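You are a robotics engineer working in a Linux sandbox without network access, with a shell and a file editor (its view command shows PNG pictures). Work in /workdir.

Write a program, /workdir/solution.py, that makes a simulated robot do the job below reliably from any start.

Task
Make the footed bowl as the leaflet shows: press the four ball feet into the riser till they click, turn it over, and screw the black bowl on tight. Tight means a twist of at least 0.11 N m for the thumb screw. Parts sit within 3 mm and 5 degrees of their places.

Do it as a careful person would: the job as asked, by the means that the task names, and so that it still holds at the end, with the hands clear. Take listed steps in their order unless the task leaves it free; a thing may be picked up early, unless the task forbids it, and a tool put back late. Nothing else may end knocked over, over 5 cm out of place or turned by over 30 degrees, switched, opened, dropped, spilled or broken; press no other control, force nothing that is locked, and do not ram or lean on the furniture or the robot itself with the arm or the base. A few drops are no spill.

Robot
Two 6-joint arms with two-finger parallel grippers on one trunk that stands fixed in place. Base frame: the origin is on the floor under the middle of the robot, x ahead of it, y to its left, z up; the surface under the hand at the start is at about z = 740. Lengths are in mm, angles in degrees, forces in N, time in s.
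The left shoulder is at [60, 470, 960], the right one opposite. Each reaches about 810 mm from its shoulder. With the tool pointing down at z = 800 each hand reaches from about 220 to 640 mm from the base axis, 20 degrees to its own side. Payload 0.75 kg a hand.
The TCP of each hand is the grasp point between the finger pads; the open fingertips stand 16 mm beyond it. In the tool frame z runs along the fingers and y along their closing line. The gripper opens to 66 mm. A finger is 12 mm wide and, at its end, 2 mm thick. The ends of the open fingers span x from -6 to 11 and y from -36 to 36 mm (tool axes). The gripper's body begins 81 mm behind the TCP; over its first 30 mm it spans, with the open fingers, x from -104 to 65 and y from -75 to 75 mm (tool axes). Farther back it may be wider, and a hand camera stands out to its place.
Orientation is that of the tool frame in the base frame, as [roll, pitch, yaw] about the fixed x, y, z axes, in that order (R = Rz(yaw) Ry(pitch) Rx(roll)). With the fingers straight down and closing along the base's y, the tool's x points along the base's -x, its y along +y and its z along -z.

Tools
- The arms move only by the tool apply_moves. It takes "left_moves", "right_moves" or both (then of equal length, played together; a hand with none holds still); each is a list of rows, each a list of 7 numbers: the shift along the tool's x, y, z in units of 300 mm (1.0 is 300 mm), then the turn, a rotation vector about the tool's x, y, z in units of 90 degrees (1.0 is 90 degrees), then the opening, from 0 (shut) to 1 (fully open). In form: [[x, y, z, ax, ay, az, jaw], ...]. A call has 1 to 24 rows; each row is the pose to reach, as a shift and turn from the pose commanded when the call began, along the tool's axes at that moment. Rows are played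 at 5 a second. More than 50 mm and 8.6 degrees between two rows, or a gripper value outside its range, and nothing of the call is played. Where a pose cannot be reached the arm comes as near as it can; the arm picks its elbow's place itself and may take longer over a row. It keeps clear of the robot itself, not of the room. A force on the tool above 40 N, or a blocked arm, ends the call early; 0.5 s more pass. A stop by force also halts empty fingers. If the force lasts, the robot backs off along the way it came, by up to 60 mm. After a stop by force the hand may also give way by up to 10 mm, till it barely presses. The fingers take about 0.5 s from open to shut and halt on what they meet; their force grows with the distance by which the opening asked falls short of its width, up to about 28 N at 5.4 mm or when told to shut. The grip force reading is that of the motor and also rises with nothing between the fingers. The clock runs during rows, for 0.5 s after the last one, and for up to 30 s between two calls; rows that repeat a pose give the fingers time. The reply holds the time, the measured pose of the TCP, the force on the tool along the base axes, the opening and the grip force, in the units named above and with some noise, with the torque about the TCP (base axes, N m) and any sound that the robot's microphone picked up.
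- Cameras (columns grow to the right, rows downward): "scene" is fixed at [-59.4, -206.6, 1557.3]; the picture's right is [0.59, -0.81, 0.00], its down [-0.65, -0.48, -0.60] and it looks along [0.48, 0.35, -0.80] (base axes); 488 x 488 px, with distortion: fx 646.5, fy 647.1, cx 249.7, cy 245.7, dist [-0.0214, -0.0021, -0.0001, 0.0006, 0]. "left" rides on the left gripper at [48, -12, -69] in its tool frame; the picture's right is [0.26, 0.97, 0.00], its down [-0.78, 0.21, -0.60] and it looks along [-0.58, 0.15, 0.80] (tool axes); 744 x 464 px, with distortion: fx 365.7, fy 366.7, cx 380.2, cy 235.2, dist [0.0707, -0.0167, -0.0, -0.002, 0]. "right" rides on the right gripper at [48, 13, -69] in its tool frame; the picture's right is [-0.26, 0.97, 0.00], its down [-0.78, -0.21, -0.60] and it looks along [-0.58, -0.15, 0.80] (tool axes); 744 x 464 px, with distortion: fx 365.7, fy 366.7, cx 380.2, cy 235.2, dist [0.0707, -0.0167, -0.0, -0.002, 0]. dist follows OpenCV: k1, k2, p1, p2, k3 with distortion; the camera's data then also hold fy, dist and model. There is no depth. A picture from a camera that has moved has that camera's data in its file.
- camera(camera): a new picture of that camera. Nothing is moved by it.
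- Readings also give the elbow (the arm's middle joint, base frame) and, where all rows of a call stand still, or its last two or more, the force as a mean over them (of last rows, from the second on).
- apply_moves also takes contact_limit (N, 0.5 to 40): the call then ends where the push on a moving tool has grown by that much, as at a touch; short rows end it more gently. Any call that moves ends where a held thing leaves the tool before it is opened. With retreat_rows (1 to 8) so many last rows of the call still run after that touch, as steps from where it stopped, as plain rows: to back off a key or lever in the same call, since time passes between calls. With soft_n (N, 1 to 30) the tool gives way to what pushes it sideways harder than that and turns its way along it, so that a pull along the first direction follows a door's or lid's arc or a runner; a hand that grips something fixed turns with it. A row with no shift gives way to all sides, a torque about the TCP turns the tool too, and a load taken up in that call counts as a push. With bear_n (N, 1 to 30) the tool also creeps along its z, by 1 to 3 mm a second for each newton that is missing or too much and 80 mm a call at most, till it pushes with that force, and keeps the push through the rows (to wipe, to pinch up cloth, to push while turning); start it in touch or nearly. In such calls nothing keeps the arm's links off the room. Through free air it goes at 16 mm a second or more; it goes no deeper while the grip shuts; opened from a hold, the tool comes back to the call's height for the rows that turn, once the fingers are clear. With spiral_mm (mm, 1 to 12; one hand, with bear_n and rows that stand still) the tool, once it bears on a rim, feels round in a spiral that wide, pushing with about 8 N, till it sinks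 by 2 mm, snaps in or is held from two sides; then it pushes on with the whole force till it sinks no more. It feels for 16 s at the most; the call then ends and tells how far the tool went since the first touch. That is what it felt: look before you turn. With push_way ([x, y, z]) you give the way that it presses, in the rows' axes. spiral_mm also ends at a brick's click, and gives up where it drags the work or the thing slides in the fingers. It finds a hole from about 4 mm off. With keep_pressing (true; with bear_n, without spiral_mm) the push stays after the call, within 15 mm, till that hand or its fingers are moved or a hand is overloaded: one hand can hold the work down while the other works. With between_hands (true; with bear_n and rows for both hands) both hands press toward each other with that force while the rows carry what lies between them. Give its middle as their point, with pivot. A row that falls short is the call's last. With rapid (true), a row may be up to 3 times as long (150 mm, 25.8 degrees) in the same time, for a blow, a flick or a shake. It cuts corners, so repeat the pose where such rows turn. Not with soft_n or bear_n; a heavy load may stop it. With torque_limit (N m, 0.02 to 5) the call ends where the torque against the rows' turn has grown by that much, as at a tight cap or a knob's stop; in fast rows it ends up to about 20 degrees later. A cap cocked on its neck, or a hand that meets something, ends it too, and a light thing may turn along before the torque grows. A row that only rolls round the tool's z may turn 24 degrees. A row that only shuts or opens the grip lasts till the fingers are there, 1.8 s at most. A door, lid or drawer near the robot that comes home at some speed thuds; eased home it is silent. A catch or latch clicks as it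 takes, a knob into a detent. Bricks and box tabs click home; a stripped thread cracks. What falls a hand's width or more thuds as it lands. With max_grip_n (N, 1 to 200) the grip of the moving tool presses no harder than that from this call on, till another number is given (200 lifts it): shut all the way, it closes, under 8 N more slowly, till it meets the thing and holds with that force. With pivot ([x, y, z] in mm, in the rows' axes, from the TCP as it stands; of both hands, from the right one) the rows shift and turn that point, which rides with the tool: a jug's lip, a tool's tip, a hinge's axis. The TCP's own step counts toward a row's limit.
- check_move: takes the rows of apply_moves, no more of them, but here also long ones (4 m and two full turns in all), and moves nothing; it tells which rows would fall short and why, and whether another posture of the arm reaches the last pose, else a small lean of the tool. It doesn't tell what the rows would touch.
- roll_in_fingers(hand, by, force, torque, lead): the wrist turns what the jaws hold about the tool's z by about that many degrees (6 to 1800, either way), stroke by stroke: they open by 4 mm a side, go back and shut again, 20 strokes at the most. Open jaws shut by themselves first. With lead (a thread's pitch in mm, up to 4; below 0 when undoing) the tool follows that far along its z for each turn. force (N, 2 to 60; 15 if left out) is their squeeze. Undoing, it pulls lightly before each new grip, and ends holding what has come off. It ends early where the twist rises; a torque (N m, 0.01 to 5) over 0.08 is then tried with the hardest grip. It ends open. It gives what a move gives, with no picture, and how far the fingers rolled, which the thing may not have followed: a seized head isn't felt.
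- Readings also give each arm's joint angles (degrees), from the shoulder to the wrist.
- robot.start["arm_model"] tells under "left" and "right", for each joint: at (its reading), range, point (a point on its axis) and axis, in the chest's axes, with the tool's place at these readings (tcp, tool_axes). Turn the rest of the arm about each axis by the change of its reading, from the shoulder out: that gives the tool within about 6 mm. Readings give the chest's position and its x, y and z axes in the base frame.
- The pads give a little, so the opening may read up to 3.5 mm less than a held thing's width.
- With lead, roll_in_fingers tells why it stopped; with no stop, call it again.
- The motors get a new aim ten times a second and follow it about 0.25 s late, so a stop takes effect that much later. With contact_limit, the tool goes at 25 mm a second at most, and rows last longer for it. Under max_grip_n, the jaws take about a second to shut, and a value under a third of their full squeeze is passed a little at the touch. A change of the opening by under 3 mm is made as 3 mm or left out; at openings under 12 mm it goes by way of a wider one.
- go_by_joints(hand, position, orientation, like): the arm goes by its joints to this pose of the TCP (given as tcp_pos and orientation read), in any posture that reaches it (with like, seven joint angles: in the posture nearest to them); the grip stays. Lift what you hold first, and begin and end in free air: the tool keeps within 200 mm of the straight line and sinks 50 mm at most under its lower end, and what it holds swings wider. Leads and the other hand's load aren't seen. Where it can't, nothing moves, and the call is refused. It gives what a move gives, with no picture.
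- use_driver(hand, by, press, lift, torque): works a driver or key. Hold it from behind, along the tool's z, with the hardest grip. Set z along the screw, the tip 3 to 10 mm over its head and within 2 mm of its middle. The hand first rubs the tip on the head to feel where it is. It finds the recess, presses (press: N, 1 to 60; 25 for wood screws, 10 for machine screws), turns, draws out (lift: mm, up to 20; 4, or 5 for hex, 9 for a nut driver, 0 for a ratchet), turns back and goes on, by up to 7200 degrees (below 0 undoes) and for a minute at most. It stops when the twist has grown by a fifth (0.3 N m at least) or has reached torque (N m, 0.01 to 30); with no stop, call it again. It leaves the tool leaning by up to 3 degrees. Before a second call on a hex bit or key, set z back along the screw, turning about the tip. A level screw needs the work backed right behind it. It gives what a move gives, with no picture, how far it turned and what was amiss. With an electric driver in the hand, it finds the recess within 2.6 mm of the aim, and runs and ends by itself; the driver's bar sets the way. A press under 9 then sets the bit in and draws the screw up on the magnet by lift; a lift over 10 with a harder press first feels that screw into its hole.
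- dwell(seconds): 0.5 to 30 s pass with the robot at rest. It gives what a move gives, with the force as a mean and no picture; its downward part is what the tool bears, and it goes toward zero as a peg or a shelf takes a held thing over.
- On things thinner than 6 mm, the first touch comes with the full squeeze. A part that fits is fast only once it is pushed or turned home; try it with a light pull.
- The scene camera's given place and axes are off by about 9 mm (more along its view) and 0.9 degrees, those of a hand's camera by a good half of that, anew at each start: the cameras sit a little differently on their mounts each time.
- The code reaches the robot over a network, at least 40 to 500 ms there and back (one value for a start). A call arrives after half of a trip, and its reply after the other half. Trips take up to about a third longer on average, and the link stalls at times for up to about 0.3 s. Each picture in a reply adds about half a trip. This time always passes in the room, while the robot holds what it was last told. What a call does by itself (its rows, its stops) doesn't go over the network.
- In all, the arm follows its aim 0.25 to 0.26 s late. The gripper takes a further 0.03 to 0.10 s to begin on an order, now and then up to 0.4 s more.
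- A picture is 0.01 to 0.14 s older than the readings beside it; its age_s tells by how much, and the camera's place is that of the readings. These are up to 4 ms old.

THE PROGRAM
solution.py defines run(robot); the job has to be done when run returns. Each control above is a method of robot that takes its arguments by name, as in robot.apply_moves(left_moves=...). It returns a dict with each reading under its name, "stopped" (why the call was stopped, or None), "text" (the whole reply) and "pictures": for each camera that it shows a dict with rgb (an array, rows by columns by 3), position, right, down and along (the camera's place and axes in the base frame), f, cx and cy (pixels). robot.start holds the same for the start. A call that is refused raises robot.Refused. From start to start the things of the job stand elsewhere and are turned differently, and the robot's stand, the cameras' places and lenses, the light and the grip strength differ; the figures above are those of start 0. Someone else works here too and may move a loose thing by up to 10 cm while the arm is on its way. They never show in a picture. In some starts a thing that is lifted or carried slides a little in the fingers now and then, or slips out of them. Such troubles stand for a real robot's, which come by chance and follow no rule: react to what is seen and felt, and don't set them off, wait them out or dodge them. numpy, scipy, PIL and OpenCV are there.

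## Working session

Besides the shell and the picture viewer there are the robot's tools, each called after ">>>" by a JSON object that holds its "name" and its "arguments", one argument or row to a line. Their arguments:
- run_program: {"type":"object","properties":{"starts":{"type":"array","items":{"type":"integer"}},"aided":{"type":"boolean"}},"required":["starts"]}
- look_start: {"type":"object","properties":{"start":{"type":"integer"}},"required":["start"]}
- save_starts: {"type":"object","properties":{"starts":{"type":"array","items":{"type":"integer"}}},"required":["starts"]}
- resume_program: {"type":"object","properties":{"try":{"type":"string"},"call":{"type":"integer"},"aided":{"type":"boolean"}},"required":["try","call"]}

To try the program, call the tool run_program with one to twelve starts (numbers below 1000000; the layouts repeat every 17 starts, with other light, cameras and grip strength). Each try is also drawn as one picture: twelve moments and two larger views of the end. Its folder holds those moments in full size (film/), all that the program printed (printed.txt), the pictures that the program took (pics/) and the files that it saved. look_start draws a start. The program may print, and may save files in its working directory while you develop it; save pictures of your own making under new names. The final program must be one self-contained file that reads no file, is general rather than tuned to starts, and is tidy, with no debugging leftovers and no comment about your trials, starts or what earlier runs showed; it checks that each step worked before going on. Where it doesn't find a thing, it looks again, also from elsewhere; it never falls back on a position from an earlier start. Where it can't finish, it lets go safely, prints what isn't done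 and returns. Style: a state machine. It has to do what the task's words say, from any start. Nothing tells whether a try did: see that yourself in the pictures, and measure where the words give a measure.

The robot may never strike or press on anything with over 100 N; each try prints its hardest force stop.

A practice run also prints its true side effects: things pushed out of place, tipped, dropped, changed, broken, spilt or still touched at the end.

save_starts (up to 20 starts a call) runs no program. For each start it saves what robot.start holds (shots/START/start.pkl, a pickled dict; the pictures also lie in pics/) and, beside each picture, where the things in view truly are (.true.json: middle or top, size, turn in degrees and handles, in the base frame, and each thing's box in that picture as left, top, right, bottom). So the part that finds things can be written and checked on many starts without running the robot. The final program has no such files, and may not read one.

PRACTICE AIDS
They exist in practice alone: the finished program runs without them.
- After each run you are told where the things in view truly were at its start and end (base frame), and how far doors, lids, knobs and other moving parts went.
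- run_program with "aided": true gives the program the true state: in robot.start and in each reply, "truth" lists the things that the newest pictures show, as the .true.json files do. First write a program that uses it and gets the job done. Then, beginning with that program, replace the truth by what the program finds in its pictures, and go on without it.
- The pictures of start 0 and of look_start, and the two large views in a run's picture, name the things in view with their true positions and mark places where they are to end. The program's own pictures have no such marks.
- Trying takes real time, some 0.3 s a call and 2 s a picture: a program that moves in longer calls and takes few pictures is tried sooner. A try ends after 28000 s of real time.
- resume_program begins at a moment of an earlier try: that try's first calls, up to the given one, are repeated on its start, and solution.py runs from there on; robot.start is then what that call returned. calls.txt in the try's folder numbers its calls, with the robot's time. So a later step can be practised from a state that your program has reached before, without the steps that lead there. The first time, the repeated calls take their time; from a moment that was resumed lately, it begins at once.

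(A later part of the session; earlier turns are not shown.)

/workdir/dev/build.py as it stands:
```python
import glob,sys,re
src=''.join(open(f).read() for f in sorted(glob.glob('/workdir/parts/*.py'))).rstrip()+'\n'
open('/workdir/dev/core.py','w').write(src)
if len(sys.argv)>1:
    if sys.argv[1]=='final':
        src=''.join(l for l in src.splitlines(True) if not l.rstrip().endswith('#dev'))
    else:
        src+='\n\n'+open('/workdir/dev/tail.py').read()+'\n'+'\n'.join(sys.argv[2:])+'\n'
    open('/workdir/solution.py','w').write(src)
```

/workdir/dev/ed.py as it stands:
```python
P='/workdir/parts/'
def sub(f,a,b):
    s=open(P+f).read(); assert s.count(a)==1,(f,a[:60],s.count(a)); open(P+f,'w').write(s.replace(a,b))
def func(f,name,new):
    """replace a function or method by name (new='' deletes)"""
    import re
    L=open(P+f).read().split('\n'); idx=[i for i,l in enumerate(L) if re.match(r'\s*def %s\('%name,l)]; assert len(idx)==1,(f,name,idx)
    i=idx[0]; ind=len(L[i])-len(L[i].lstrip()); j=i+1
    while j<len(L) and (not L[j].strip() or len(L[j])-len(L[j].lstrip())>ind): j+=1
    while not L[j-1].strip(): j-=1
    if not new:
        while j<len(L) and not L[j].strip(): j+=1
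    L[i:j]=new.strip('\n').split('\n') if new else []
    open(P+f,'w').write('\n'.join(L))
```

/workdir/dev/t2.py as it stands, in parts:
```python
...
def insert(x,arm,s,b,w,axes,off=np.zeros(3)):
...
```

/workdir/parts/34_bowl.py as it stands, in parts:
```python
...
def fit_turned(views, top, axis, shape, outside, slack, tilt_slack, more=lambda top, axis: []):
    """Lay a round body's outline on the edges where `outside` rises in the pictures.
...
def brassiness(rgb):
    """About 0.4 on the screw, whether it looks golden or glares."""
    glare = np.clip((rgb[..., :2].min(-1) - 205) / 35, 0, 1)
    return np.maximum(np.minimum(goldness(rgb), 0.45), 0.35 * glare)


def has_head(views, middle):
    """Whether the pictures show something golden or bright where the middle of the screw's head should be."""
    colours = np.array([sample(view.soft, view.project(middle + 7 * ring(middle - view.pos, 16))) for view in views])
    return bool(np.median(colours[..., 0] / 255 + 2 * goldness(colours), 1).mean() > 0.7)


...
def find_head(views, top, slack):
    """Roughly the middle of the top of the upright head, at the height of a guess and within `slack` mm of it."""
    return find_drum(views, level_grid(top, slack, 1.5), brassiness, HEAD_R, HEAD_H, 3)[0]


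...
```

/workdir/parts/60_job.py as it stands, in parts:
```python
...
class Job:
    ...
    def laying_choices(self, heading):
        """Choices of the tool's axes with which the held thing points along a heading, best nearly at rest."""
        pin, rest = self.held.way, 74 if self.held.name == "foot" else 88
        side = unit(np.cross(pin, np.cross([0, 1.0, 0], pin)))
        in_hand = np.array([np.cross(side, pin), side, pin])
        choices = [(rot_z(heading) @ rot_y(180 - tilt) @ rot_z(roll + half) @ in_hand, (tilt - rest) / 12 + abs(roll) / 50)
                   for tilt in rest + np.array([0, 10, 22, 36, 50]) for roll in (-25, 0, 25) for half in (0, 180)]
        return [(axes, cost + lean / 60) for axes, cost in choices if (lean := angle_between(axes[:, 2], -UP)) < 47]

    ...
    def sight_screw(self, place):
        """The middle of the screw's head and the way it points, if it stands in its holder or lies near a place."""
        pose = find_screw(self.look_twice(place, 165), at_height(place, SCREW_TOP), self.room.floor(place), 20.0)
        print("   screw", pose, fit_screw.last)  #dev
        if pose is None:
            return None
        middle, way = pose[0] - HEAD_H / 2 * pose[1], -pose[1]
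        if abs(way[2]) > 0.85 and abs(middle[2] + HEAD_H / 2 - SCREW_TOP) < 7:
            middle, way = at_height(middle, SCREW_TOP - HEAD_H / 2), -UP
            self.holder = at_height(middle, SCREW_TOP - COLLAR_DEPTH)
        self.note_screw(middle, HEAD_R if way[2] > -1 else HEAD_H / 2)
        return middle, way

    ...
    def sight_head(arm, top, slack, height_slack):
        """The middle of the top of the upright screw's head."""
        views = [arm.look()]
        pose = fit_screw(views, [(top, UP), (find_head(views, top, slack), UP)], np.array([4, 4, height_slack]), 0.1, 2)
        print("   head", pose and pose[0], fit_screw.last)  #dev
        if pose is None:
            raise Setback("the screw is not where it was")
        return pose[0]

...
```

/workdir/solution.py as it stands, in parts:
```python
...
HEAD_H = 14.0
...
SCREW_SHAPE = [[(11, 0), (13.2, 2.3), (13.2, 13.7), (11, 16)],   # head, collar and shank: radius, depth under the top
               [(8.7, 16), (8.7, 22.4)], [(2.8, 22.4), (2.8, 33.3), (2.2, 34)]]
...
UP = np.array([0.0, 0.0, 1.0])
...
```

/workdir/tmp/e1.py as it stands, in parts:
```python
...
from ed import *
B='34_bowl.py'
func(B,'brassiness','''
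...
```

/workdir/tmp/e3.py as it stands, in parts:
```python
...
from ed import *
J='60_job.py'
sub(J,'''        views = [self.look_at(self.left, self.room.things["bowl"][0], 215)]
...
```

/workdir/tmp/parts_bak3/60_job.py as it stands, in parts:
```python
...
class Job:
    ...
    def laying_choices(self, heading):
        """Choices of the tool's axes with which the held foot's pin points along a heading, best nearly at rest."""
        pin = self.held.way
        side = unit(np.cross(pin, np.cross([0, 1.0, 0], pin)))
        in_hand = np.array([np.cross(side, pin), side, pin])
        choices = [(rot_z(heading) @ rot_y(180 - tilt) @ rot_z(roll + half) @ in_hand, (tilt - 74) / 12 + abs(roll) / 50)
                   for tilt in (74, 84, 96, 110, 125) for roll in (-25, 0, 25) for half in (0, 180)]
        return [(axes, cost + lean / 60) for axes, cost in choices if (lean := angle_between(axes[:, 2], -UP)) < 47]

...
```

```bash
cd /workdir; cut -c1-190 runs/032_start33/trace.txt | sed -E 's/([0-9]\.[0-9]{2})[0-9]+/\1/g; s/ +/ /g; s/array|np.float64//g' | head -90
```

```text
-- CHECK_BOWL #865 t0
bowl [311.7 69.5 836. ] [ 1.2 -1. 57.3] 85.62
 [311.5 69.6 835.8] [ 0.7 -0.5 57.3] 2 False
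-- TAKE_SCREW #871 t1697
 screw (([296.5, 94.4, 808.3]), ([-0.4, 0.8, 0.5])) ((0.90), True)
screw [299.5 89. 805. ] tilt 61 heading -61 right carry lean 12 gap 6.5 cost 0.6
 loose (([296.2, 94.6, 807.5]), ([-0.4, 0.8, 0.5])) ((0.88), True)
 loose (([296. , 95. , 807.7]), ([-0.4, 0.8, 0.5])) ((0.88), True)
 loose (([296. , 94.9, 808.2]), ([-0.4, 0.8, 0.5])) ((0.82), True)
 held at [5.2 0.4 9.1] 24.1
Setback in take_screw: stopped in row 7 (right hand): the held thing left the tool; the commanded pose is now the measured one
-- RECOVER #887 t1736
-- SURVEY #888 t1737
left 6 views 6 on grid 4 unseen 3 18
right 5 views 5 on grid 4 unseen 0 6
bowl [305. 75. 837.1] 0.92
gold
-- CHECK_BOWL #915 t1800
bowl [311.5 69.4 835.9] [ 1. -0.8 57.3] 90.44
 [311.5 69.4 835.9] [ 1. -0.9 57.3] 2 False
-- TAKE_SCREW #921 t1820
 screw (([298.9, 93.8, 795.4]), ([-0.1, 0.3, -0.9])) ((0.78), True)
screw [299.4 91.6 802. ] tilt 161 heading -76 left carry lean 0 gap 2.4 cost 6.2
 loose (([298.4, 94.4, 795.2]), ([-0.2, 0.4, -0.9])) ((0.88), True)
 loose (([298.4, 94.2, 795.4]), ([-0.2, 0.3, -0.9])) ((0.77), True)
 loose (([298.5, 95.9, 797.1]), ([-0.1, 0.3, -1. ])) ((0.75), True)
 held at [6.8 0.5 9.1] 24.5
 in hand [ 5. 0.6 11.6] [-27. -1.8 -50.5] [ -7.7 -0.3 -12.2] ((0.76), True)
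-- LAY_DOWN #937 t1854
 lay at [460. 20. 762.] cost 7.5 lean 42 tilt 110 heading 75
-- TAKE_SCREW #945 t1880
 screw (([468.1, 27.1, 765.7]), ([-0.1, -0.9, 0.4])) ((0.89), True)
screw [468.5 33.4 762.6] tilt 64 heading 87 right fit lean 24 gap 17.3 cost 0.1
 loose (([467.8, 27.2, 764.6]), ([-0. , -0.9, 0.5])) ((0.98), True)
 loose (([467.8, 26.8, 765.6]), ([-0. , -0.9, 0.5])) ((0.96), True)
 loose (([470.1, 26.3, 765.5]), ([-0. , -0.9, 0.4])) ((0.86), True)
 held at [3.9 0.6 8.7] 23.8
 in hand [3.5 0.4 9. ] [37.2 -0.8 43.5] [21. 0.1 29.5] ((1.0), True)
-- STAND_SCREW #962 t1916
 hole [ 460.3 -138.1 764.6]
 in hand [3.6 0.3 8.9] [36.9 -0.5 43.9] [21. 0.1 29.5] ((1.0), True)
 in after 2 [ 0.9 -0.1 -11.7]
-- CHECK_BOWL #982 t1951
bowl [311.7 70. 836. ] [ 1.1 -1.2 57.3] 86.87
 [311.7 70. 836. ] [ 1.1 -1.1 57.3] 2 False
-- TAKE_SCREW #988 t1967
 screw (([ 460.3, -136.7, 786.4]), ([-0., 0., 1.])) ((0.88), True)
screw right cost 3.4 [0.4 0. 0.9]
 head [ 460.2 -137.6 785.8] ((0.97), True)
 head [ 460.1 -137.3 786.4] ((0.94), True)
-- SET_SCREW #1007 t2011
 rim [311. 70.6 836.4] 85.71
 in hand [3. 0.4 7.2] [23.8 -0. 52.1] [14.2 0.4 31.8] ((0.93), True)
 hole [311.3 70.5 791.1]
 in hand [3.2 0.5 5.8] [23.9 0.1 52.1] [14.5 0.5 30.3] ((0.98), True)
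 in after 0 [ 0.9 -0.1 -5.8]
 [ 1.8 4.2 -5.9]
 [ 1.9 4.5 -5.9]
 [-0.9 2.8 -5.8]
 [-1.3 1.3 -6. ]
 [ 0.1 1.1 -5.6]
 [ 2. 1.5 -5.5]
 . set #1030 [313.4 73.1 785.5] F [ 3. 6.2 -2.4] w 24.1 [([296.0, 53.0, 781.0], 180, 37.0), ([296.0, 53.0, 812.0], 0, 113.0), ([296.0, 53.0, 802.0], 179, -156.0)]
-- TIGHTEN #1032 t2051
 head [313.5 73.4 817.6] ((0.85), True)
 head [313.3 73.2 817.6] ((0.9), True)
 stroke 270.0 idle 0.04 -0.00 0.04 0.01 0.07 -0.02 0.02 [ 1.3 -2. 13.4] 23.8
 . turned #1055 [310.7 74.6 809.5] F [ 1.3 -2. 13.4] w 23.8 [([294.0, 54.0, 781.0], 180, 35.0), ([294.0, 54.0, 801.0], 180, -65.0)]
 head [310.6 74.8 817.6] ((0.81), True)
 stroke 270.0 idle 0.04 0.03 -0.01 0.03 0.02 0.02 0.02 [ 1.7 -1.8 11.5] 24.1
 . turned #1072 [310.3 75.1 809.4] F [ 1.7 -1.8 11.5] w 24.1 [([292.0, 55.0, 781.0], 180, 35.0), ([292.0, 55.0, 800.0], 180, 25.0)]
 head [308.8 75.6 816.8] ((0.80), True)
 stroke 270.0 idle 0.04 0.01 0.02 0.00 0.02 0.04 0.03 [-2.5 3.2 13.7] 23.8
 . turned #1090 [303.9 79.8 807.7] F [-2.5 3.2 13.7] w 23.8 [([289.0, 59.0, 781.0], 180, 30.0), ([289.0, 59.0, 799.0], 180, 114.0)]
 head [310.4 79.1 816.3] ((0.83), True)
 stroke 270.0 idle 0.04 0.02 -0.00 0.03 0.05 0.02 0.03 [ 1.5 -0.6 7.3] 23.8
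 . turned #1108 [312.4 76.8 809.2] F [ 1.5 -0.6 7.3] w 23.8 [([293.0, 58.0, 781.0], 180, 29.0), ([293.0, 58.0, 799.0], 180, -155.0)]
 head [308.1 79.4 816.8] ((0.68), True)
 stroke 270.0 idle 0.04 -0.01 -0.01 0.04 0.06 -0.00 0.02 [-0.5 0.8 8.8] 23.8
 . turned #1126 [307.4 78.7 808.5] F [-0.5 0.8 8.8] w 23.8 [([290.0, 59.0, 781.0], 180, 30.0), ([290.0, 59.0, 798.0], 180, -65.0)]
 head [306. 79.5 814.5] ((0.83), True)
 stroke 270.0 idle 0.04 -0.01 0.02 0.02 0.02 0.01 0.02 [ 2.8 -3. 12.4] 23.8
 . turned #1143 [305.3 80.2 805.9] F [ 2.8 -3. 12.4] w 23.8 [([287.0, 60.0, 781.0], 180, 30.0), ([287.0, 60.0, 797.0], 180, 25.0)]
 head [303.1 82.2 813.8] ((0.77), True)
 stroke 270.0 idle 0.04 -0.01 0.06 0.01 0.03 0.07 0.04 [-4.4 2.3 15.2] 23.8
 . turned #1161 [299.8 85.6 805.5] F [-4.4 2.3 15.2] w 23.8 [([285.0, 64.0, 781.0], 180, 21.0), ([285.0, 64.0, 796.0], 180, 115.0)]
 head [308.2 83.6 812.6] ((0.90), True)
 stroke 270.0 idle 0.04 0.01 -0.01 0.03 0.03 0.01 0.06 [ 0.5 -0.6 8.3] 23.8
 . turned #1179 [307.9 82.5 805.4] F [ 0.5 -0.6 8.3] w 23.8 [([290.0, 63.0, 781.0], 180, 26.0), ([290.0, 63.0, 796.0], 180, -154.0)]
 head [307.1 82.6 812.3] ((0.86), True)
```

```bash
cd /workdir; cat > tmp/e4.py <<'E'
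import sys; sys.path.insert(0,'/workdir/dev')
from ed import *
J='60_job.py'; B='34_bowl.py'
sub(J,'''pin, rest = self.held.way, 74 if self.held.name == "foot" else 88''','pin = self.held.way')
sub(J,'''(tilt - rest) / 12 + abs(roll) / 50)
                   for tilt in rest + np.array([0, 10, 22, 36, 50]) for''','''(tilt - 74) / 12 + abs(roll) / 50)
                   for tilt in (74, 84, 96, 110, 125) for''')
sub(J,'''        pose = fit_screw(views, [(top, UP), (find_head(views, top, slack), UP)], np.array([4, 4, height_slack]), 0.1, 2)
''','''        guesses = [(top, UP), (find_head(views, top, slack), UP)]
        pose = fit_screw(views, guesses, np.array([4, 4, height_slack]), 0.1, standing=True)
''')
func(B,'fit_screw','''
def fit_screw(views, poses, slack, tilt_slack, standing=False):
    """The middle of the top of the screw's head and its axis, from the best of some guesses at them, or None."""
    shape, least = (SCREW_SHAPE[:2], 0.58) if standing else (SCREW_SHAPE, 0.68)
    fits = [fit_turned(views, top, axis, shape, lambda view: -brassiness(view.soft), slack, tilt_slack)
            for top, axis in poses]
    top, axis, share = max(fits, key=lambda fit: fit[2])
    fit_screw.last = share, has_head(views, top - HEAD_H / 2 * axis)  #dev
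    return (top, axis) if share > least and has_head(views, top - HEAD_H / 2 * axis) else None
''')
E
python3 tmp/e4.py; python3 dev/build.py final; grep -n "probe\|entering\|print(" solution.py; python3 -m py_compile solution.py
```

```text
2457:        print("Not done: " + (", ".join(step for step, done in steps.items() if not done) or "the last check"))
2464:            print("Setback in %s: %s" % (step.__name__, trouble))
2474:                print("Done: the footed bowl is made.")
```

>>> {"name": "run_program", "arguments": {
  "starts": [6,12]
}}

```text
start 6: the program ran to its end; ended at 966 s after 505 calls; force stops 0; side effects: none; picture: runs/033_start6/film.png
truly, at the start (base frame, mm): round riser middle [391.0, 232.0, 758.0], turned -89.0 degrees; black bowl middle [429.0, 403.0, 774.0], turned 46.0 degrees; ball foot middle [326.0, -57.0, 750.0], turned -17.0 degrees; ball foot middle [407.0, -11.0, 760.0], turned -11.0 degrees; ball foot middle [511.0, 272.0, 760.0], turned 43.0 degrees; ball foot middle [530.0, 118.0, 760.0], turned -53.0 degrees; thumb screw middle [444.0, 43.0, 770.0], turned -89.0 degrees; teal t-shirt middle [428.0, -288.0, 772.0], its own corners (two of the hem, then the upper outer ends) [[403.0, -316.0, 741.0], [413.0, -257.0, 741.0], [398.0, -198.0, 741.0], [473.0, -333.0, 741.0]], the middle of its top edge [443.0, -265.0, 801.0], 19% lying open; bowl project board middle [481.0, 233.0, 752.0], turned -89.0 degrees; bowl leaflet middle [655.0, 236.0, 882.0], turned -89.0 degrees
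truly, at the end (base frame, mm): round riser middle [381.0, 240.0, 781.0], turned -57.0 degrees; black bowl middle [381.0, 240.0, 812.0], turned -59.0 degrees; ball foot middle [389.0, 277.0, 766.0], turned -165.0 degrees; ball foot middle [344.0, 248.0, 766.0], turned 42.0 degrees; thumb screw middle [381.0, 240.0, 796.0], turned -165.0 degrees; teal t-shirt middle [428.0, -288.0, 772.0], its own corners (two of the hem, then the upper outer ends) [[403.0, -316.0, 741.0], [413.0, -257.0, 741.0], [398.0, -198.0, 741.0], [473.0, -333.0, 741.0]], the middle of its top edge [443.0, -265.0, 801.0], 19% lying open; beige diamond middle [385.0, -667.0, 748.0], turned -68.0 degrees; black diamond middle [460.0, -667.0, 757.0], turned -106.0 degrees; beige diamond middle [310.0, -667.0, 748.0], turned -94.0 degrees; bowl project board middle [481.0, 234.0, 752.0], turned -89.0 degrees; bowl leaflet middle [655.0, 236.0, 882.0], turned -89.0 degrees
Done: the footed bowl is made.

start 12: the program ran to its end; ended at 1057 s after 561 calls; force stops 0; side effects: none; picture: runs/033_start12/film.png
truly, at the start (base frame, mm): round riser middle [388.0, 123.0, 758.0], turned -91.0 degrees; black bowl middle [339.0, 330.0, 774.0], turned -164.0 degrees; ball foot middle [484.0, 90.0, 760.0], turned -78.0 degrees; ball foot middle [517.0, 13.0, 760.0], turned -137.0 degrees; ball foot middle [459.0, 237.0, 760.0], turned 74.0 degrees; ball foot middle [510.0, -101.0, 760.0], turned 38.0 degrees; thumb screw middle [433.0, -69.0, 770.0], turned -91.0 degrees; bowl project board middle [478.0, 120.0, 752.0], turned -91.0 degrees; bowl leaflet middle [651.0, 116.0, 882.0], turned -91.0 degrees; teal t-shirt middle [428.0, -389.0, 772.0], its own corners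 (two of the hem, then the upper outer ends) [[403.0, -416.0, 741.0], [413.0, -357.0, 741.0], [398.0, -298.0, 741.0], [472.0, -433.0, 741.0]], the middle of its top edge [443.0, -365.0, 801.0], 19% lying open
truly, at the end (base frame, mm): black bowl middle [309.0, 139.0, 812.0], turned 98.0 degrees; thumb screw middle [309.0, 138.0, 796.0], turned -157.0 degrees; teal t-shirt middle [428.0, -389.0, 772.0], its own corners (two of the hem, then the upper outer ends) [[403.0, -416.0, 741.0], [413.0, -357.0, 741.0], [398.0, -298.0, 741.0], [472.0, -433.0, 741.0]], the middle of its top edge [443.0, -365.0, 801.0], 19% lying open; beige diamond middle [385.0, -767.0, 748.0], turned -68.0 degrees; black diamond middle [460.0, -767.0, 757.0], turned -106.0 degrees; beige diamond middle [310.0, -767.0, 748.0], turned -94.0 degrees
Done: the footed bowl is made.
```

```bash
cd /workdir; ls runs | tail -4; cp solution.py tmp/final_033.py; python3 dev/build.py dev; tail -3 solution.py
```

```text
031_start33
032_start33
033_start12
033_start6
    builtins.print('\n'.join(_brief[-6:]))
```

View /workdir/runs/033_start12/film.png

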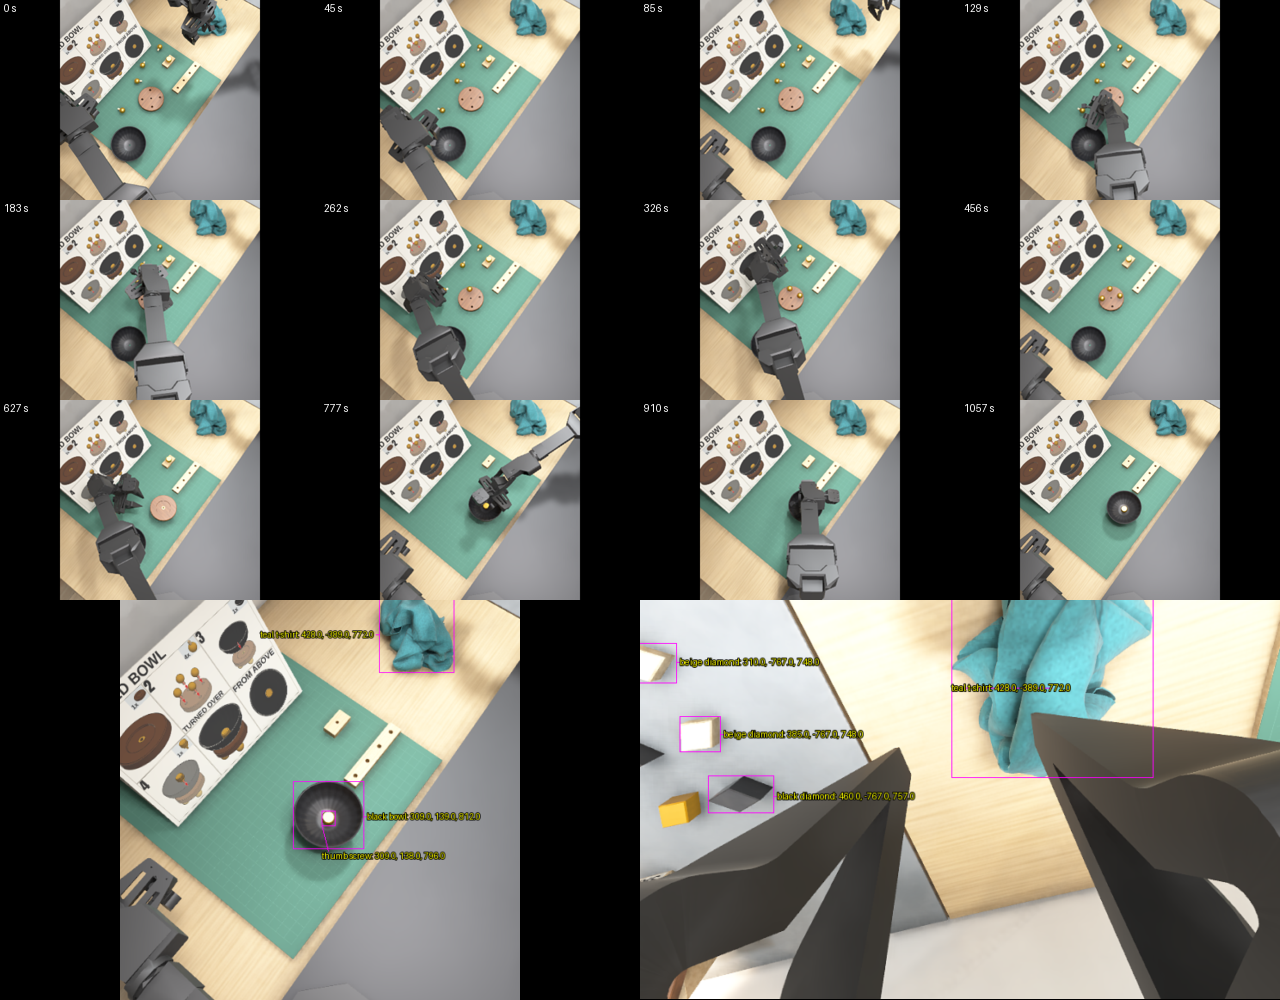

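>>> {"name": "run_program", "arguments": {
  "starts": [31,39,15,16,18,19,21,24,25,27]
}}

```text
start 31: the program ran to its end; ended at 1114 s after 758 calls; force stops 0; side effects: none; picture: runs/034_start31/film.png
truly, at the start (base frame, mm): round riser middle [413.0, 269.0, 758.0], turned -91.0 degrees; black bowl middle [431.0, 497.0, 774.0], turned 131.0 degrees; ball foot middle [298.0, 182.0, 760.0], turned -86.0 degrees; ball foot middle [518.0, -129.0, 750.0], turned 98.0 degrees; ball foot middle [535.0, 23.0, 760.0], turned 6.0 degrees; ball foot middle [424.0, 130.0, 760.0], turned -72.0 degrees; thumb screw middle [461.0, 78.0, 770.0], turned -91.0 degrees; bowl project board middle [503.0, 268.0, 752.0], turned -91.0 degrees; bowl leaflet middle [677.0, 266.0, 882.0], turned -91.0 degrees; teal t-shirt middle [478.0, -339.0, 772.0], its own corners (two of the hem, then the upper outer ends) [[453.0, -366.0, 741.0], [463.0, -307.0, 741.0], [448.0, -248.0, 741.0], [522.0, -383.0, 741.0]], the middle of its top edge [493.0, -315.0, 801.0], 19% lying open
truly, at the end (base frame, mm): round riser middle [396.0, 280.0, 781.0], turned -73.0 degrees; black bowl middle [396.0, 280.0, 812.0], turned 8.0 degrees; ball foot middle [363.0, 298.0, 766.0], turned -98.0 degrees; thumb screw middle [396.0, 280.0, 796.0], turned -165.0 degrees; teal t-shirt middle [478.0, -339.0, 772.0], its own corners (two of the hem, then the upper outer ends) [[453.0, -366.0, 741.0], [463.0, -307.0, 741.0], [448.0, -248.0, 741.0], [522.0, -383.0, 741.0]], the middle of its top edge [493.0, -315.0, 801.0], 19% lying open; bowl project board middle [503.0, 268.0, 752.0], turned -91.0 degrees; beige diamond middle [360.0, -717.0, 748.0], turned -94.0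 degrees; beige diamond middle [435.0, -717.0, 748.0], turned -68.0 degrees; black diamond middle [510.0, -717.0, 757.0], turned -106.0 degrees; bowl leaflet middle [677.0, 266.0, 882.0], turned -91.0 degrees
Done: the footed bowl is made.

start 39: the program ran to its end; ended at 1194 s after 672 calls; force stops 0; side effects: none; picture: runs/034_start39/film.png
truly, at the start (base frame, mm): round riser middle [382.0, 242.0, 758.0], turned -93.0 degrees; black bowl middle [424.0, 391.0, 774.0], turned 175.0 degrees; ball foot middle [399.0, -130.0, 751.0], turned -32.0 degrees; ball foot middle [322.0, 396.0, 760.0], turned -124.0 degrees; ball foot middle [359.0, 151.0, 760.0], turned 176.0 degrees; ball foot middle [288.0, -148.0, 750.0], turned 46.0 degrees; thumb screw middle [423.0, 49.0, 770.0], turned -93.0 degrees; bowl project board middle [472.0, 237.0, 752.0], turned -93.0 degrees; bowl leaflet middle [646.0, 229.0, 882.0], turned -93.0 degrees; teal t-shirt middle [428.0, -339.0, 772.0], its own corners (two of the hem, then the upper outer ends) [[403.0, -366.0, 741.0], [413.0, -307.0, 741.0], [398.0, -248.0, 741.0], [472.0, -383.0, 741.0]], the middle of its top edge [443.0, -315.0, 801.0], 19% lying open
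truly, at the end (base frame, mm): round riser middle [284.0, 255.0, 781.0], turned -85.0 degrees; black bowl middle [285.0, 256.0, 812.0], turned 113.0 degrees; ball foot middle [260.0, 226.0, 766.0], turned 27.0 degrees; thumb screw middle [284.0, 255.0, 796.0], turned -164.0 degrees; teal t-shirt middle [428.0, -339.0, 772.0], its own corners (two of the hem, then the upper outer ends) [[403.0, -366.0, 741.0], [413.0, -307.0, 741.0], [398.0, -248.0, 741.0], [472.0, -383.0, 741.0]], the middle of its top edge [443.0, -315.0, 801.0], 19% lying open; beige diamond middle [385.0, -717.0, 748.0], turned -68.0 degrees; black diamond middle [460.0, -717.0, 757.0], turned -106.0 degrees; beige diamond middle [310.0, -717.0, 748.0], turned -94.0 degrees; bowl project board middle [472.0, 237.0, 752.0], turned -93.0 degrees; bowl leaflet middle [645.0, 229.0, 882.0], turned -93.0 degrees
Setback in take_screw: the screw was not seen
Setback in take_screw: the screw was not seen
Setback in take_screw: the screw was not seen
Setback in take_screw: the screw was not seen
Done: the footed bowl is made.

start 15: the program ran to its end; ended at 601 s after 315 calls; force stops 0; side effects: none; picture: runs/034_start15/film.png
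truly, at the start (base frame, mm): round riser middle [423.0, 127.0, 758.0], turned -90.0 degrees; black bowl middle [427.0, 359.0, 774.0], turned 66.0 degrees; ball foot middle [555.0, -28.0, 760.0], turned -28.0 degrees; ball foot middle [538.0, 53.0, 760.0], turned -128.0 degrees; ball foot middle [304.0, -63.0, 760.0], turned -45.0 degrees; ball foot middle [424.0, -7.0, 760.0], turned -140.0 degrees; thumb screw middle [474.0, -62.0, 770.0], turned -90.0 degrees; bowl project board middle [513.0, 128.0, 752.0], turned -90.0 degrees; bowl leaflet middle [686.0, 129.0, 882.0], turned -90.0 degrees; teal t-shirt middle [478.0, -339.0, 772.0], its own corners (two of the hem, then the upper outer ends) [[453.0, -366.0, 741.0], [463.0, -307.0, 741.0], [448.0, -248.0, 741.0], [522.0, -383.0, 741.0]], the middle of its top edge [493.0, -315.0, 801.0], 19% lying open
truly, at the end (base frame, mm): round riser middle [424.0, 124.0, 758.0], turned -88.0 degrees; black bowl middle [427.0, 360.0, 774.0], turned 66.0 degrees; ball foot middle [306.0, 28.0, 760.0], turned -32.0 degrees; ball foot middle [398.0, 96.0, 773.0], turned -164.0 degrees; ball foot middle [451.0, 98.0, 773.0], turned 53.0 degrees; ball foot middle [450.0, 152.0, 773.0], turned 109.0 degrees; thumb screw middle [474.0, -62.0, 770.0], turned -90.0 degrees; bowl project board middle [513.0, 128.0, 752.0], turned -90.0 degrees; bowl leaflet middle [686.0, 129.0, 882.0], turned -90.0 degrees; teal t-shirt middle [478.0, -339.0, 772.0], its own corners (two of the hem, then the upper outer ends) [[453.0, -366.0, 741.0], [463.0, -307.0, 741.0], [448.0, -248.0, 741.0], [522.0, -383.0, 741.0]], the middle of its top edge [493.0, -315.0, 801.0], 19% lying open
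REFUSED apply_moves row 1 steps farther than a row can; nothing moved
REFUSED apply_moves row 1 steps farther than a row can; nothing moved
REFUSED apply_moves row 1 steps farther than a row can; nothing moved
REFUSED apply_moves row 1 steps farther than a row can; nothing moved
REFUSED apply_moves row 1 steps farther than a row can; nothing moved
REFUSED apply_moves row 1 steps farther than a row can; nothing moved
REFUSED apply_moves row 1 steps farther than a row can; nothing moved
Setback in survey: row 1 steps farther than a row can; nothing moved
^^^^^^^^^^^^^^^^^^^
  File "solution.py", line 1541, in move
    arm.follow(path, pace)
    ~~~~~~~~~~^^^^^^^^^^^^
  File "solution.py", line 1094, in follow
    self.send(commands[k:k + 24])
    ~~~~~~~~~^^^^^^^^^^^^^^^^^^^^
  File "solution.py", line 1062, in send
    reply = self.robot.apply_moves(**{self.side + "_moves": np.array(rows).tolist()}, **options)
  File "/workdir/dev/harness.py", line 12, in g
    try: r=f(**k)
           ~^^^^^
           ~~~~~~~~~~~~^^
Refused: row 1 steps farther than a row can; nothing moved

Setback in survey: row 1 steps farther than a row can; nothing moved
^^^^^^^^^^^^^^^^^^^
  File "solution.py", line 1541, in move
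    arm.follow(path, pace)
    ~~~~~~~~~~^^^^^^^^^^^^
  File "solution.py", line 1094, in follow
    self.send(commands[k:k + 24])
    ~~~~~~~~~^^^^^^^^^^^^^^^^^^^^
  File "solution.py", line 1062, in send
    reply = self.robot.apply_moves(**{self.side + "_moves": np.array(rows).tolist()}, **options)
  File "/workdir/dev/harness.py", line 12, in g
    try: r=f(**k)
           ~^^^^^
           ~~~~~~~~~~~~^^
Refused: row 1 steps farther than a row can; nothing moved

Setback in <lambda>: row 1 steps farther than a row can; nothing moved
Not done: the four feet pressed into the riser, the riser turned over, the bowl set on the riser, the screw tightened

start 16: the program ran to its end; ended at 2064 s after 1207 calls; force stops 0; side effects: none; picture: runs/034_start16/film.png
truly, at the start (base frame, mm): round riser middle [394.0, 35.0, 758.0], turned -88.0 degrees; black bowl middle [440.0, 272.0, 774.0], turned 105.0 degrees; ball foot middle [293.0, 212.0, 760.0], turned 21.0 degrees; ball foot middle [255.0, -324.0, 751.0], turned -21.0 degrees; ball foot middle [537.0, -35.0, 760.0], turned -32.0 degrees; ball foot middle [410.0, -126.0, 760.0], turned -72.0 degrees; thumb screw middle [450.0, -153.0, 770.0], turned -88.0 degrees; bowl project board middle [484.0, 38.0, 752.0], turned -88.0 degrees; bowl leaflet middle [657.0, 43.0, 882.0], turned -88.0 degrees
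truly, at the end (base frame, mm): round riser middle [459.0, 201.0, 781.0], turned -81.0 degrees; black bowl middle [459.0, 200.0, 812.0], turned -22.0 degrees; ball foot middle [437.0, 170.0, 766.0], turned 130.0 degrees; thumb screw middle [459.0, 201.0, 796.0], turned -144.0 degrees; teal t-shirt middle [428.0, -488.0, 772.0], its own corners (two of the hem, then the upper outer ends) [[403.0, -516.0, 741.0], [414.0, -457.0, 741.0], [398.0, -398.0, 741.0], [473.0, -533.0, 741.0]], the middle of its top edge [443.0, -465.0, 801.0], 19% lying open
Setback in take_foot: a foot is not where it was
Setback in finish: the bowl is not where it was
Setback in survey: the riser was not seen
Setback in survey: the riser was not seen
Setback in survey: the riser was not seen
Done: the footed bowl is made.

start 18: the program ran to its end; ended at 1124 s after 741 calls; force stops 0; side effects: none; picture: runs/034_start18/film.png
truly, at the start (base frame, mm): round riser middle [457.0, 190.0, 758.0], turned -90.0 degrees; black bowl middle [479.0, 467.0, 772.0], turned -17.0 degrees; ball foot middle [539.0, 182.0, 760.0], turned -164.0 degrees; ball foot middle [431.0, 43.0, 760.0], turned -115.0 degrees; ball foot middle [456.0, 286.0, 760.0], turned 149.0 degrees; ball foot middle [349.0, -51.0, 760.0], turned -139.0 degrees; thumb screw middle [505.0, 0.0, 770.0], turned -90.0 degrees; teal t-shirt middle [478.0, -339.0, 772.0], its own corners (two of the hem, then the upper outer ends) [[453.0, -366.0, 741.0], [463.0, -307.0, 741.0], [448.0, -248.0, 741.0], [522.0, -383.0, 741.0]], the middle of its top edge [493.0, -315.0, 801.0], 19% lying open; bowl project board middle [547.0, 189.0, 752.0], turned -90.0 degrees; bowl leaflet middle [720.0, 188.0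, 882.0], turned -90.0 degrees
truly, at the end (base frame, mm): round riser middle [422.0, 210.0, 781.0], turned -52.0 degrees; black bowl middle [422.0, 209.0, 812.0], turned -136.0 degrees; ball foot middle [385.0, 215.0, 766.0], turned 145.0 degrees; ball foot middle [427.0, 248.0, 766.0], turned 120.0 degrees; thumb screw middle [422.0, 210.0, 796.0], turned -99.0 degrees; teal t-shirt middle [478.0, -339.0, 772.0], its own corners (two of the hem, then the upper outer ends) [[453.0, -366.0, 741.0], [463.0, -307.0, 741.0], [448.0, -248.0, 741.0], [522.0, -383.0, 741.0]], the middle of its top edge [493.0, -315.0, 801.0], 19% lying open; beige diamond middle [360.0, -717.0, 748.0], turned -94.0 degrees; beige diamond middle [435.0, -717.0, 748.0], turned -68.0 degrees; black diamond middle [510.0, -717.0, 757.0], turned -106.0 degrees; bowl project board middle [547.0, 190.0, 752.0], turned -90.0 degrees
Setback in lay_down: stopped in row 15 (left hand): the held thing left the tool; the commanded pose is now the measured one
Setback in fit_foot: stopped in row 2 (left hand): the held thing left the tool; the commanded pose is now the measured one
Done: the footed bowl is made.

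start 19: the program ran to its end; ended at 920 s after 423 calls; force stops 0; side effects: none; picture: runs/034_start19/film.png
truly, at the start (base frame, mm): round riser middle [477.0, 79.0, 758.0], turned -94.0 degrees; black bowl middle [487.0, 355.0, 772.0], turned 174.0 degrees; ball foot middle [579.0, -247.0, 750.0], turned 144.0 degrees; ball foot middle [332.0, -126.0, 760.0], turned 179.0 degrees; ball foot middle [524.0, 163.0, 760.0], turned 6.0 degrees; ball foot middle [420.0, -249.0, 750.0], turned 102.0 degrees; thumb screw middle [514.0, -114.0, 770.0], turned -94.0 degrees; bowl project board middle [567.0, 73.0, 752.0], turned -94.0 degrees; bowl leaflet middle [740.0, 61.0, 882.0], turned -94.0 degrees
truly, at the end (base frame, mm): round riser middle [506.0, 59.0, 758.0], turned -90.0 degrees; black bowl middle [486.0, 355.0, 772.0], turned 174.0 degrees; ball foot middle [375.0, 35.0, 760.0], turned 145.0 degrees; ball foot middle [310.0, 35.0, 760.0], turned -79.0 degrees; ball foot middle [533.0, 32.0, 773.0], turned 110.0 degrees; ball foot middle [312.0, -25.0, 760.0], turned 157.0 degrees; thumb screw middle [514.0, -114.0, 770.0], turned -94.0 degrees; teal t-shirt middle [528.0, -489.0, 772.0], its own corners (two of the hem, then the upper outer ends) [[503.0, -516.0, 741.0], [513.0, -457.0, 741.0], [498.0, -398.0, 741.0], [572.0, -533.0, 741.0]], the middle of its top edge [543.0, -465.0, 801.0], 19% lying open
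Setback in take_foot: a foot is not where it was
Setback in take_foot: a foot is not where it was
Setback in take_foot: a foot is not where it was
Setback in take_foot: a foot is not where it was
Setback in take_foot: a foot is not where it was
Not done: the four feet pressed into the riser, the riser turned over, the bowl set on the riser, the screw tightened

start 21: the program ran to its end; ended at 1123 s after 518 calls; force stops 0; side effects: none; picture: runs/034_start21/film.png
truly, at the start (base frame, mm): round riser middle [473.0, 160.0, 758.0], turned -91.0 degrees; black bowl middle [494.0, 419.0, 774.0], turned -71.0 degrees; ball foot middle [486.0, -123.0, 750.0], turned -177.0 degrees; ball foot middle [560.0, -13.0, 759.0], turned -108.0 degrees; ball foot middle [560.0, 174.0, 760.0], turned 79.0 degrees; ball foot middle [555.0, 80.0, 760.0], turned -109.0 degrees; thumb screw middle [518.0, -31.0, 770.0], turned -91.0 degrees; bowl project board middle [562.0, 158.0, 752.0], turned -91.0 degrees; bowl leaflet middle [736.0, 154.0, 882.0], turned -91.0 degrees; teal t-shirt middle [528.0, -289.0, 772.0], its own corners (two of the hem, then the upper outer ends) [[503.0, -316.0, 741.0], [513.0, -257.0, 741.0], [498.0, -198.0, 741.0], [572.0, -333.0, 741.0]], the middle of its top edge [543.0, -265.0, 801.0], 19% lying open
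truly, at the end (base frame, mm): round riser middle [474.0, 160.0, 758.0], turned -91.0 degrees; black bowl middle [494.0, 419.0, 774.0], turned -71.0 degrees; ball foot middle [486.0, -123.0, 750.0], turned -177.0 degrees; ball foot middle [560.0, -13.0, 759.0], turned -108.0 degrees; ball foot middle [500.0, 133.0, 773.0], turned 103.0 degrees; ball foot middle [501.0, 187.0, 773.0], turned 83.0 degrees; thumb screw middle [518.0, -31.0, 770.0], turned -91.0 degrees; teal t-shirt middle [528.0, -289.0, 772.0], its own corners (two of the hem, then the upper outer ends) [[503.0, -316.0, 741.0], [513.0, -257.0, 741.0], [498.0, -198.0, 741.0], [572.0, -333.0, 741.0]], the middle of its top edge [543.0, -265.0, 801.0], 19% lying open; beige diamond middle [410.0, -667.0, 748.0], turned -94.0 degrees; beige diamond middle [485.0, -667.0, 748.0], turned -68.0 degrees; black diamond middle [560.0, -667.0, 757.0], turned -106.0 degrees
Setback in take_foot: a foot is not where it was
Setback in take_foot: a golden thing is no foot
Setback in take_foot: a foot is not where it was
Setback in take_foot: a golden thing is no foot
Setback in take_foot: a golden thing is no foot
Not done: the four feet pressed into the riser, the riser turned over, the bowl set on the riser, the screw tightened

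start 24: the program ran to its end; ended at 2039 s after 997 calls; force stops 0; side effects: none; picture: runs/034_start24/film.png
truly, at the start (base frame, mm): round riser middle [380.0, 183.0, 758.0], turned -95.0 degrees; black bowl middle [410.0, 377.0, 774.0], turned 39.0 degrees; ball foot middle [237.0, -30.0, 760.0], turned 65.0 degrees; ball foot middle [392.0, -99.0, 757.0], turned 113.0 degrees; ball foot middle [476.0, 192.0, 760.0], turned -131.0 degrees; ball foot middle [297.0, 258.0, 760.0], turned 161.0 degrees; thumb screw middle [413.0, -11.0, 770.0], turned -95.0 degrees; bowl project board middle [470.0, 174.0, 752.0], turned -95.0 degrees; teal t-shirt middle [428.0, -389.0, 772.0], its own corners (two of the hem, then the upper outer ends) [[403.0, -416.0, 741.0], [413.0, -357.0, 741.0], [398.0, -298.0, 741.0], [472.0, -433.0, 741.0]], the middle of its top edge [443.0, -365.0, 801.0], 19% lying open; bowl leaflet middle [643.0, 159.0, 882.0], turned -95.0 degrees
truly, at the end (base frame, mm): round riser middle [393.0, 120.0, 781.0], turned -20.0 degrees; black bowl middle [392.0, 120.0, 812.0], turned -56.0 degrees; ball foot middle [358.0, 104.0, 766.0], turned -176.0 degrees; thumb screw middle [393.0, 120.0, 796.0], turned -161.0 degrees; teal t-shirt middle [428.0, -389.0, 772.0], its own corners (two of the hem, then the upper outer ends) [[403.0, -416.0, 741.0], [413.0, -357.0, 741.0], [398.0, -298.0, 741.0], [472.0, -433.0, 741.0]], the middle of its top edge [443.0, -365.0, 801.0], 19% lying open; beige diamond middle [385.0, -767.0, 748.0], turned -68.0 degrees; black diamond middle [460.0, -767.0, 757.0], turned -106.0 degrees; beige diamond middle [310.0, -767.0, 748.0], turned -94.0 degrees; bowl project board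 middle [470.0, 175.0, 752.0], turned -95.0 degrees
Setback in fit_foot: the foot did not find its hole
Setback in take_screw: the screw was not seen
Setback in set_screw: the bowl is not where it was
Setback in set_screw: the bowl is not where it was
Setback in take_screw: the screw was not seen
Done: the footed bowl is made.

start 25: the program ran to its end; ended at 1714 s after 1125 calls; force stops 0; side effects: none; picture: runs/034_start25/film.png
truly, at the start (base frame, mm): round riser middle [423.0, 141.0, 758.0], turned -87.0 degrees; black bowl middle [363.0, 346.0, 774.0], turned 98.0 degrees; ball foot middle [334.0, 185.0, 760.0], turned 120.0 degrees; ball foot middle [553.0, 191.0, 760.0], turned 72.0 degrees; ball foot middle [569.0, -105.0, 760.0], turned -8.0 degrees; ball foot middle [438.0, -206.0, 757.0], turned 160.0 degrees; thumb screw middle [483.0, -46.0, 770.0], turned -87.0 degrees; bowl project board middle [513.0, 146.0, 752.0], turned -87.0 degrees; bowl leaflet middle [687.0, 154.0, 882.0], turned -87.0 degrees
truly, at the end (base frame, mm): round riser middle [326.0, 134.0, 781.0], turned -66.0 degrees; black bowl middle [326.0, 134.0, 812.0], turned -28.0 degrees; ball foot middle [340.0, 169.0, 766.0], turned -25.0 degrees; thumb screw middle [326.0, 134.0, 796.0], turned -157.0 degrees; teal t-shirt middle [478.0, -439.0, 772.0], its own corners (two of the hem, then the upper outer ends) [[453.0, -466.0, 741.0], [463.0, -407.0, 741.0], [448.0, -348.0, 741.0], [522.0, -483.0, 741.0]], the middle of its top edge [493.0, -415.0, 801.0], 19% lying open; beige diamond middle [360.0, -817.0, 748.0], turned -94.0 degrees
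Setback in fit_foot: the foot did not find its hole
Setback in fit_foot: stopped in row 6 (left hand): the held thing left the tool; the commanded pose is now the measured one
Setback in fit_foot: the foot did not find its hole
Done: the footed bowl is made.

start 27: the program ran to its end; ended at 1012 s after 570 calls; force stops 0; side effects: none; picture: runs/034_start27/film.png
truly, at the start (base frame, mm): round riser middle [389.0, 159.0, 758.0], turned -94.0 degrees; black bowl middle [452.0, 317.0, 774.0], turned -36.0 degrees; ball foot middle [267.0, 57.0, 760.0], turned 157.0 degrees; ball foot middle [417.0, 17.0, 760.0], turned -59.0 degrees; ball foot middle [353.0, -38.0, 760.0], turned 152.0 degrees; ball foot middle [334.0, -140.0, 756.0], turned -43.0 degrees; thumb screw middle [425.0, -34.0, 770.0], turned -94.0 degrees; bowl project board middle [479.0, 153.0, 752.0], turned -94.0 degrees; bowl leaflet middle [652.0, 140.0, 882.0], turned -94.0 degrees; teal t-shirt middle [428.0, -339.0, 772.0], its own corners (two of the hem, then the upper outer ends) [[403.0, -366.0, 741.0], [413.0, -307.0, 741.0], [398.0, -248.0, 741.0], [472.0, -383.0, 741.0]], the middle of its top edge [443.0, -315.0, 801.0], 19% lying open
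truly, at the end (base frame, mm): round riser middle [290.0, 256.0, 781.0], turned 21.0 degrees; black bowl middle [290.0, 256.0, 812.0], turned -84.0 degrees; ball foot middle [275.0, 221.0, 766.0], turned 133.0 degrees; thumb screw middle [290.0, 256.0, 796.0], turned 177.0 degrees; teal t-shirt middle [428.0, -339.0, 772.0], its own corners (two of the hem, then the upper outer ends) [[403.0, -366.0, 741.0], [413.0, -307.0, 741.0], [398.0, -248.0, 741.0], [472.0, -383.0, 741.0]], the middle of its top edge [443.0, -315.0, 801.0], 19% lying open; beige diamond middle [385.0, -717.0, 748.0], turned -68.0 degrees; black diamond middle [460.0, -717.0, 757.0], turned -106.0 degrees; beige diamond middle [310.0, -717.0, 748.0], turned -94.0 degrees; bowl project board middle [479.0, 153.0, 752.0], turned -94.0 degrees
Done: the footed bowl is made.
```

```bash
cd /workdir; cat > dev/t.sh <<'E'
#!/bin/bash
# usage: t.sh run grep-pattern [head]
grep -E "$2" /workdir/runs/$1/trace.txt | sed -E 's/([0-9]\.[0-9]{2})[0-9]+/\1/g; s/ +/ /g; s/array|np.float64//g; s/\[ /[/g' | cut -c1-${4:-140} | head -${3:-60}
E
chmod +x dev/t.sh; for r in 19 21; do echo "== $r"; dev/t.sh 034_start$r '^gold|^Setback|^foot|raised|lay at|   screw|SURVEY|^riser' 48; done
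```

```text
== 19
-- SURVEY #0 t0
riser [470. 75. 767.] 0.96
gold [508.5 162.7 761.1] [518.4 -114. 780. ] [436.9 -252.7 752.1] [342.3 -146.2 761.1] [587.5 -247.6 752.1]
 screw (([519.7, -117.8, 784.9]), ([-0.1, -0.1, 1. ])) ((0.83), True)
riser [470.1 72.4 767. ] 45.0 [False False False False] True []
 raised -0.0
foot [508.1 163. 761.1] tilt 83 heading -49 left carry lean 0 gap 15.3 cost 0.2
 lay at [490. 200. 761.1] cost 0.9 lean 9 tilt 74 heading 30
 raised 0.2
foot [487.2 198. 761.1] tilt 84 heading 29 left fit lean 40 gap 11.9 cost 0.1
Setback in check_riser: the riser is not where it was
-- SURVEY #127 t244
riser [500. 55. 767.] 0.65
gold [437.4 -253.6 752.1] [342.6 -145.9 761.1] [589.4 -246.3 752.1] [518.7 -114.1 780. ]
riser [500.4 54. 767. ] 49.5 [False False False True] True []
 raised 0.0
foot [342.2 -145.5 761.1] tilt 82 heading 122 right carry lean 0 gap 15.3 cost 0.1
 lay at [310. 20. 761.1] cost 1.2 lean 8 tilt 74 heading -135
Setback in take_foot: a foot is not where it was
-- SURVEY #183 t370
riser [500. 55. 767.] 0.95
gold [437.4 -254.2 752.1] [588.7 -246.3 752.1] [309.7 20.9 761.1] [517.6 -120.4 780. ]
riser [500.4 53.9 767. ] 49.5 [False False False True] True []
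 raised 0.7
foot [437.3 -254.3 752.1] tilt 65 heading -109 right carry lean 0 gap 15.3 cost 0.0
 lay at [310. -40. 761.1] cost 2.5 lean 10 tilt 74 heading -90
Setback in take_foot: a foot is not where it was
-- SURVEY #239 t500
riser [500. 55. 767.] 0.94
gold [309.5 21.8 761.1] [519.6 -118.5 780. ] [310.7 -33.6 761.1] [589. -246.7 752.1]
riser [500.5 53.9 767. ] 49.5 [False False False True] True []
 raised 0.7
foot [588.7 -246.5 752.1] tilt 67 heading 1 right carry lean 12 gap 14.0 cost 0.4
 lay at [370. 20. 761.1] cost 3.2 lean 19 tilt 74 heading 30
Setback in take_foot: a foot is not where it was
-- SURVEY #293 t620
riser [500. 55. 767.] 0.67
gold [367.1 19. 761.1] [310.5 21.4 761.1] [312.2 -37.8 761.1] [518.3 -115.2 780. ]
riser [500.4 53.9 767. ] 49.0 [False False False True] True []
Setback in take_foot: a foot is not where it was
-- SURVEY #323 t688
riser [500. 55. 767.] 0.94
gold [312.2 -37.9 761.1] [366.5 18.7 761.1] [310.4 20.7 761.1] [518.6 -114.5 780. ]
riser [500.4 54. 767. ] 49.5 [False False False True] True []
Setback in take_foot: a foot is not where it was
-- SURVEY #353 t759
riser [500. 55. 767.] 0.94
gold [367.3 17.2 761.1] [516.8 -117.3 780. ] [308.6 23.6 761.1] [311.3 -33.8 761.1]
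== 21
-- SURVEY #0 t0
riser [450. 190. 767.] 0.97
gold [532.5 206. 761.1] [496. 5.2 780. ] [546.6 24.7 761.1] [542.6 117.6 761.1] [474.6 -92.6 752.1]
 screw None ((0.60), True)
 screw None ((0.33), True)
 screw None ((0.39), True)
 screw None ((0.38), True)
 screw None ((0.43), True)
riser [450. 192.3 767. ] 45.0 [False False False False] True []
 raised -0.1
foot [532.3 206.3 761.1] tilt 84 heading 21 left carry lean 24 gap 12.0 cost 0.8
 lay at [520. 260. 761.1] cost 0.7 lean 14 tilt 74 heading 30
 raised 0.8
foot [519.7 257.5 761.1] tilt 69 heading 30 left fit lean 30 gap 7.5 cost -0.6
riser [452.8 193.7 767. ] 45.0 [False False False True] True []
 raised 0.1
foot [539.6 115.3 761.1] tilt 82 heading -169 left carry lean 24 gap 8.7 cost 2.3
 lay at [340. 140. 761.1] cost 1.3 lean 30 tilt 74 heading -105
Setback in lay_down: stopped in row 5 (left hand): the held thing left the tool; the commanded pose is now the measured one
-- SURVEY #152 t328
riser [455. 195. 767.] 0.89
gold [387.2 188.3 761.1] [473.2 -91.4 752.1] [494.8 4.5 780. ] [546.2 25.3 761.1]
 screw None ((0.60), True)
 screw None ((0.31), True)
 screw None ((0.39), True)
 screw (([475.6, -87.3, 721. ]), ([0.1, 0.1, -1. ])) ((0.72), True)
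riser [452.9 193.8 767. ] 45.0 [False False False True] True []
 raised 0.0
foot [386.1 188.9 761.1] tilt 68 heading 128 left carry lean 12 gap 2.4 cost 3.4
 lay at [340. 200. 761.1] cost 0.7 lean 9 tilt 74 heading -135
 raised 0.6
foot [338.4 205.6 761.1] tilt 85 heading -129 left fit lean 38 gap 10.5 cost 0.4
riser [451.6 193. 767. ] 45.5 [True False False True] True []
 raised 17.5
Setback in take_foot: a golden thing is no foot
-- SURVEY #278 t584
riser [450. 190. 767.] 0.86
gold [473.9 -92. 752.1] [496.2 7.9 780. ]
riser [451.6 193. 767. ] 45.0 [True False False True] True []
 raised 17.1
Setback in take_foot: a golden thing is no foot
-- SURVEY #310 t652
riser [455. 195. 767.] 0.84
gold [497.2 0.5 780. ] [474.2 -91.6 752.1] [546.5 25. 761.1]
riser [451.5 192.9 767. ] 45.5 [True False False True] True []
 raised 0.9
foot [544.5 24.9 761.1] tilt 67 heading -141 right carry lean 36 gap 3.6 cost 4.0
Setback in take_foot: a foot is not where it was
```

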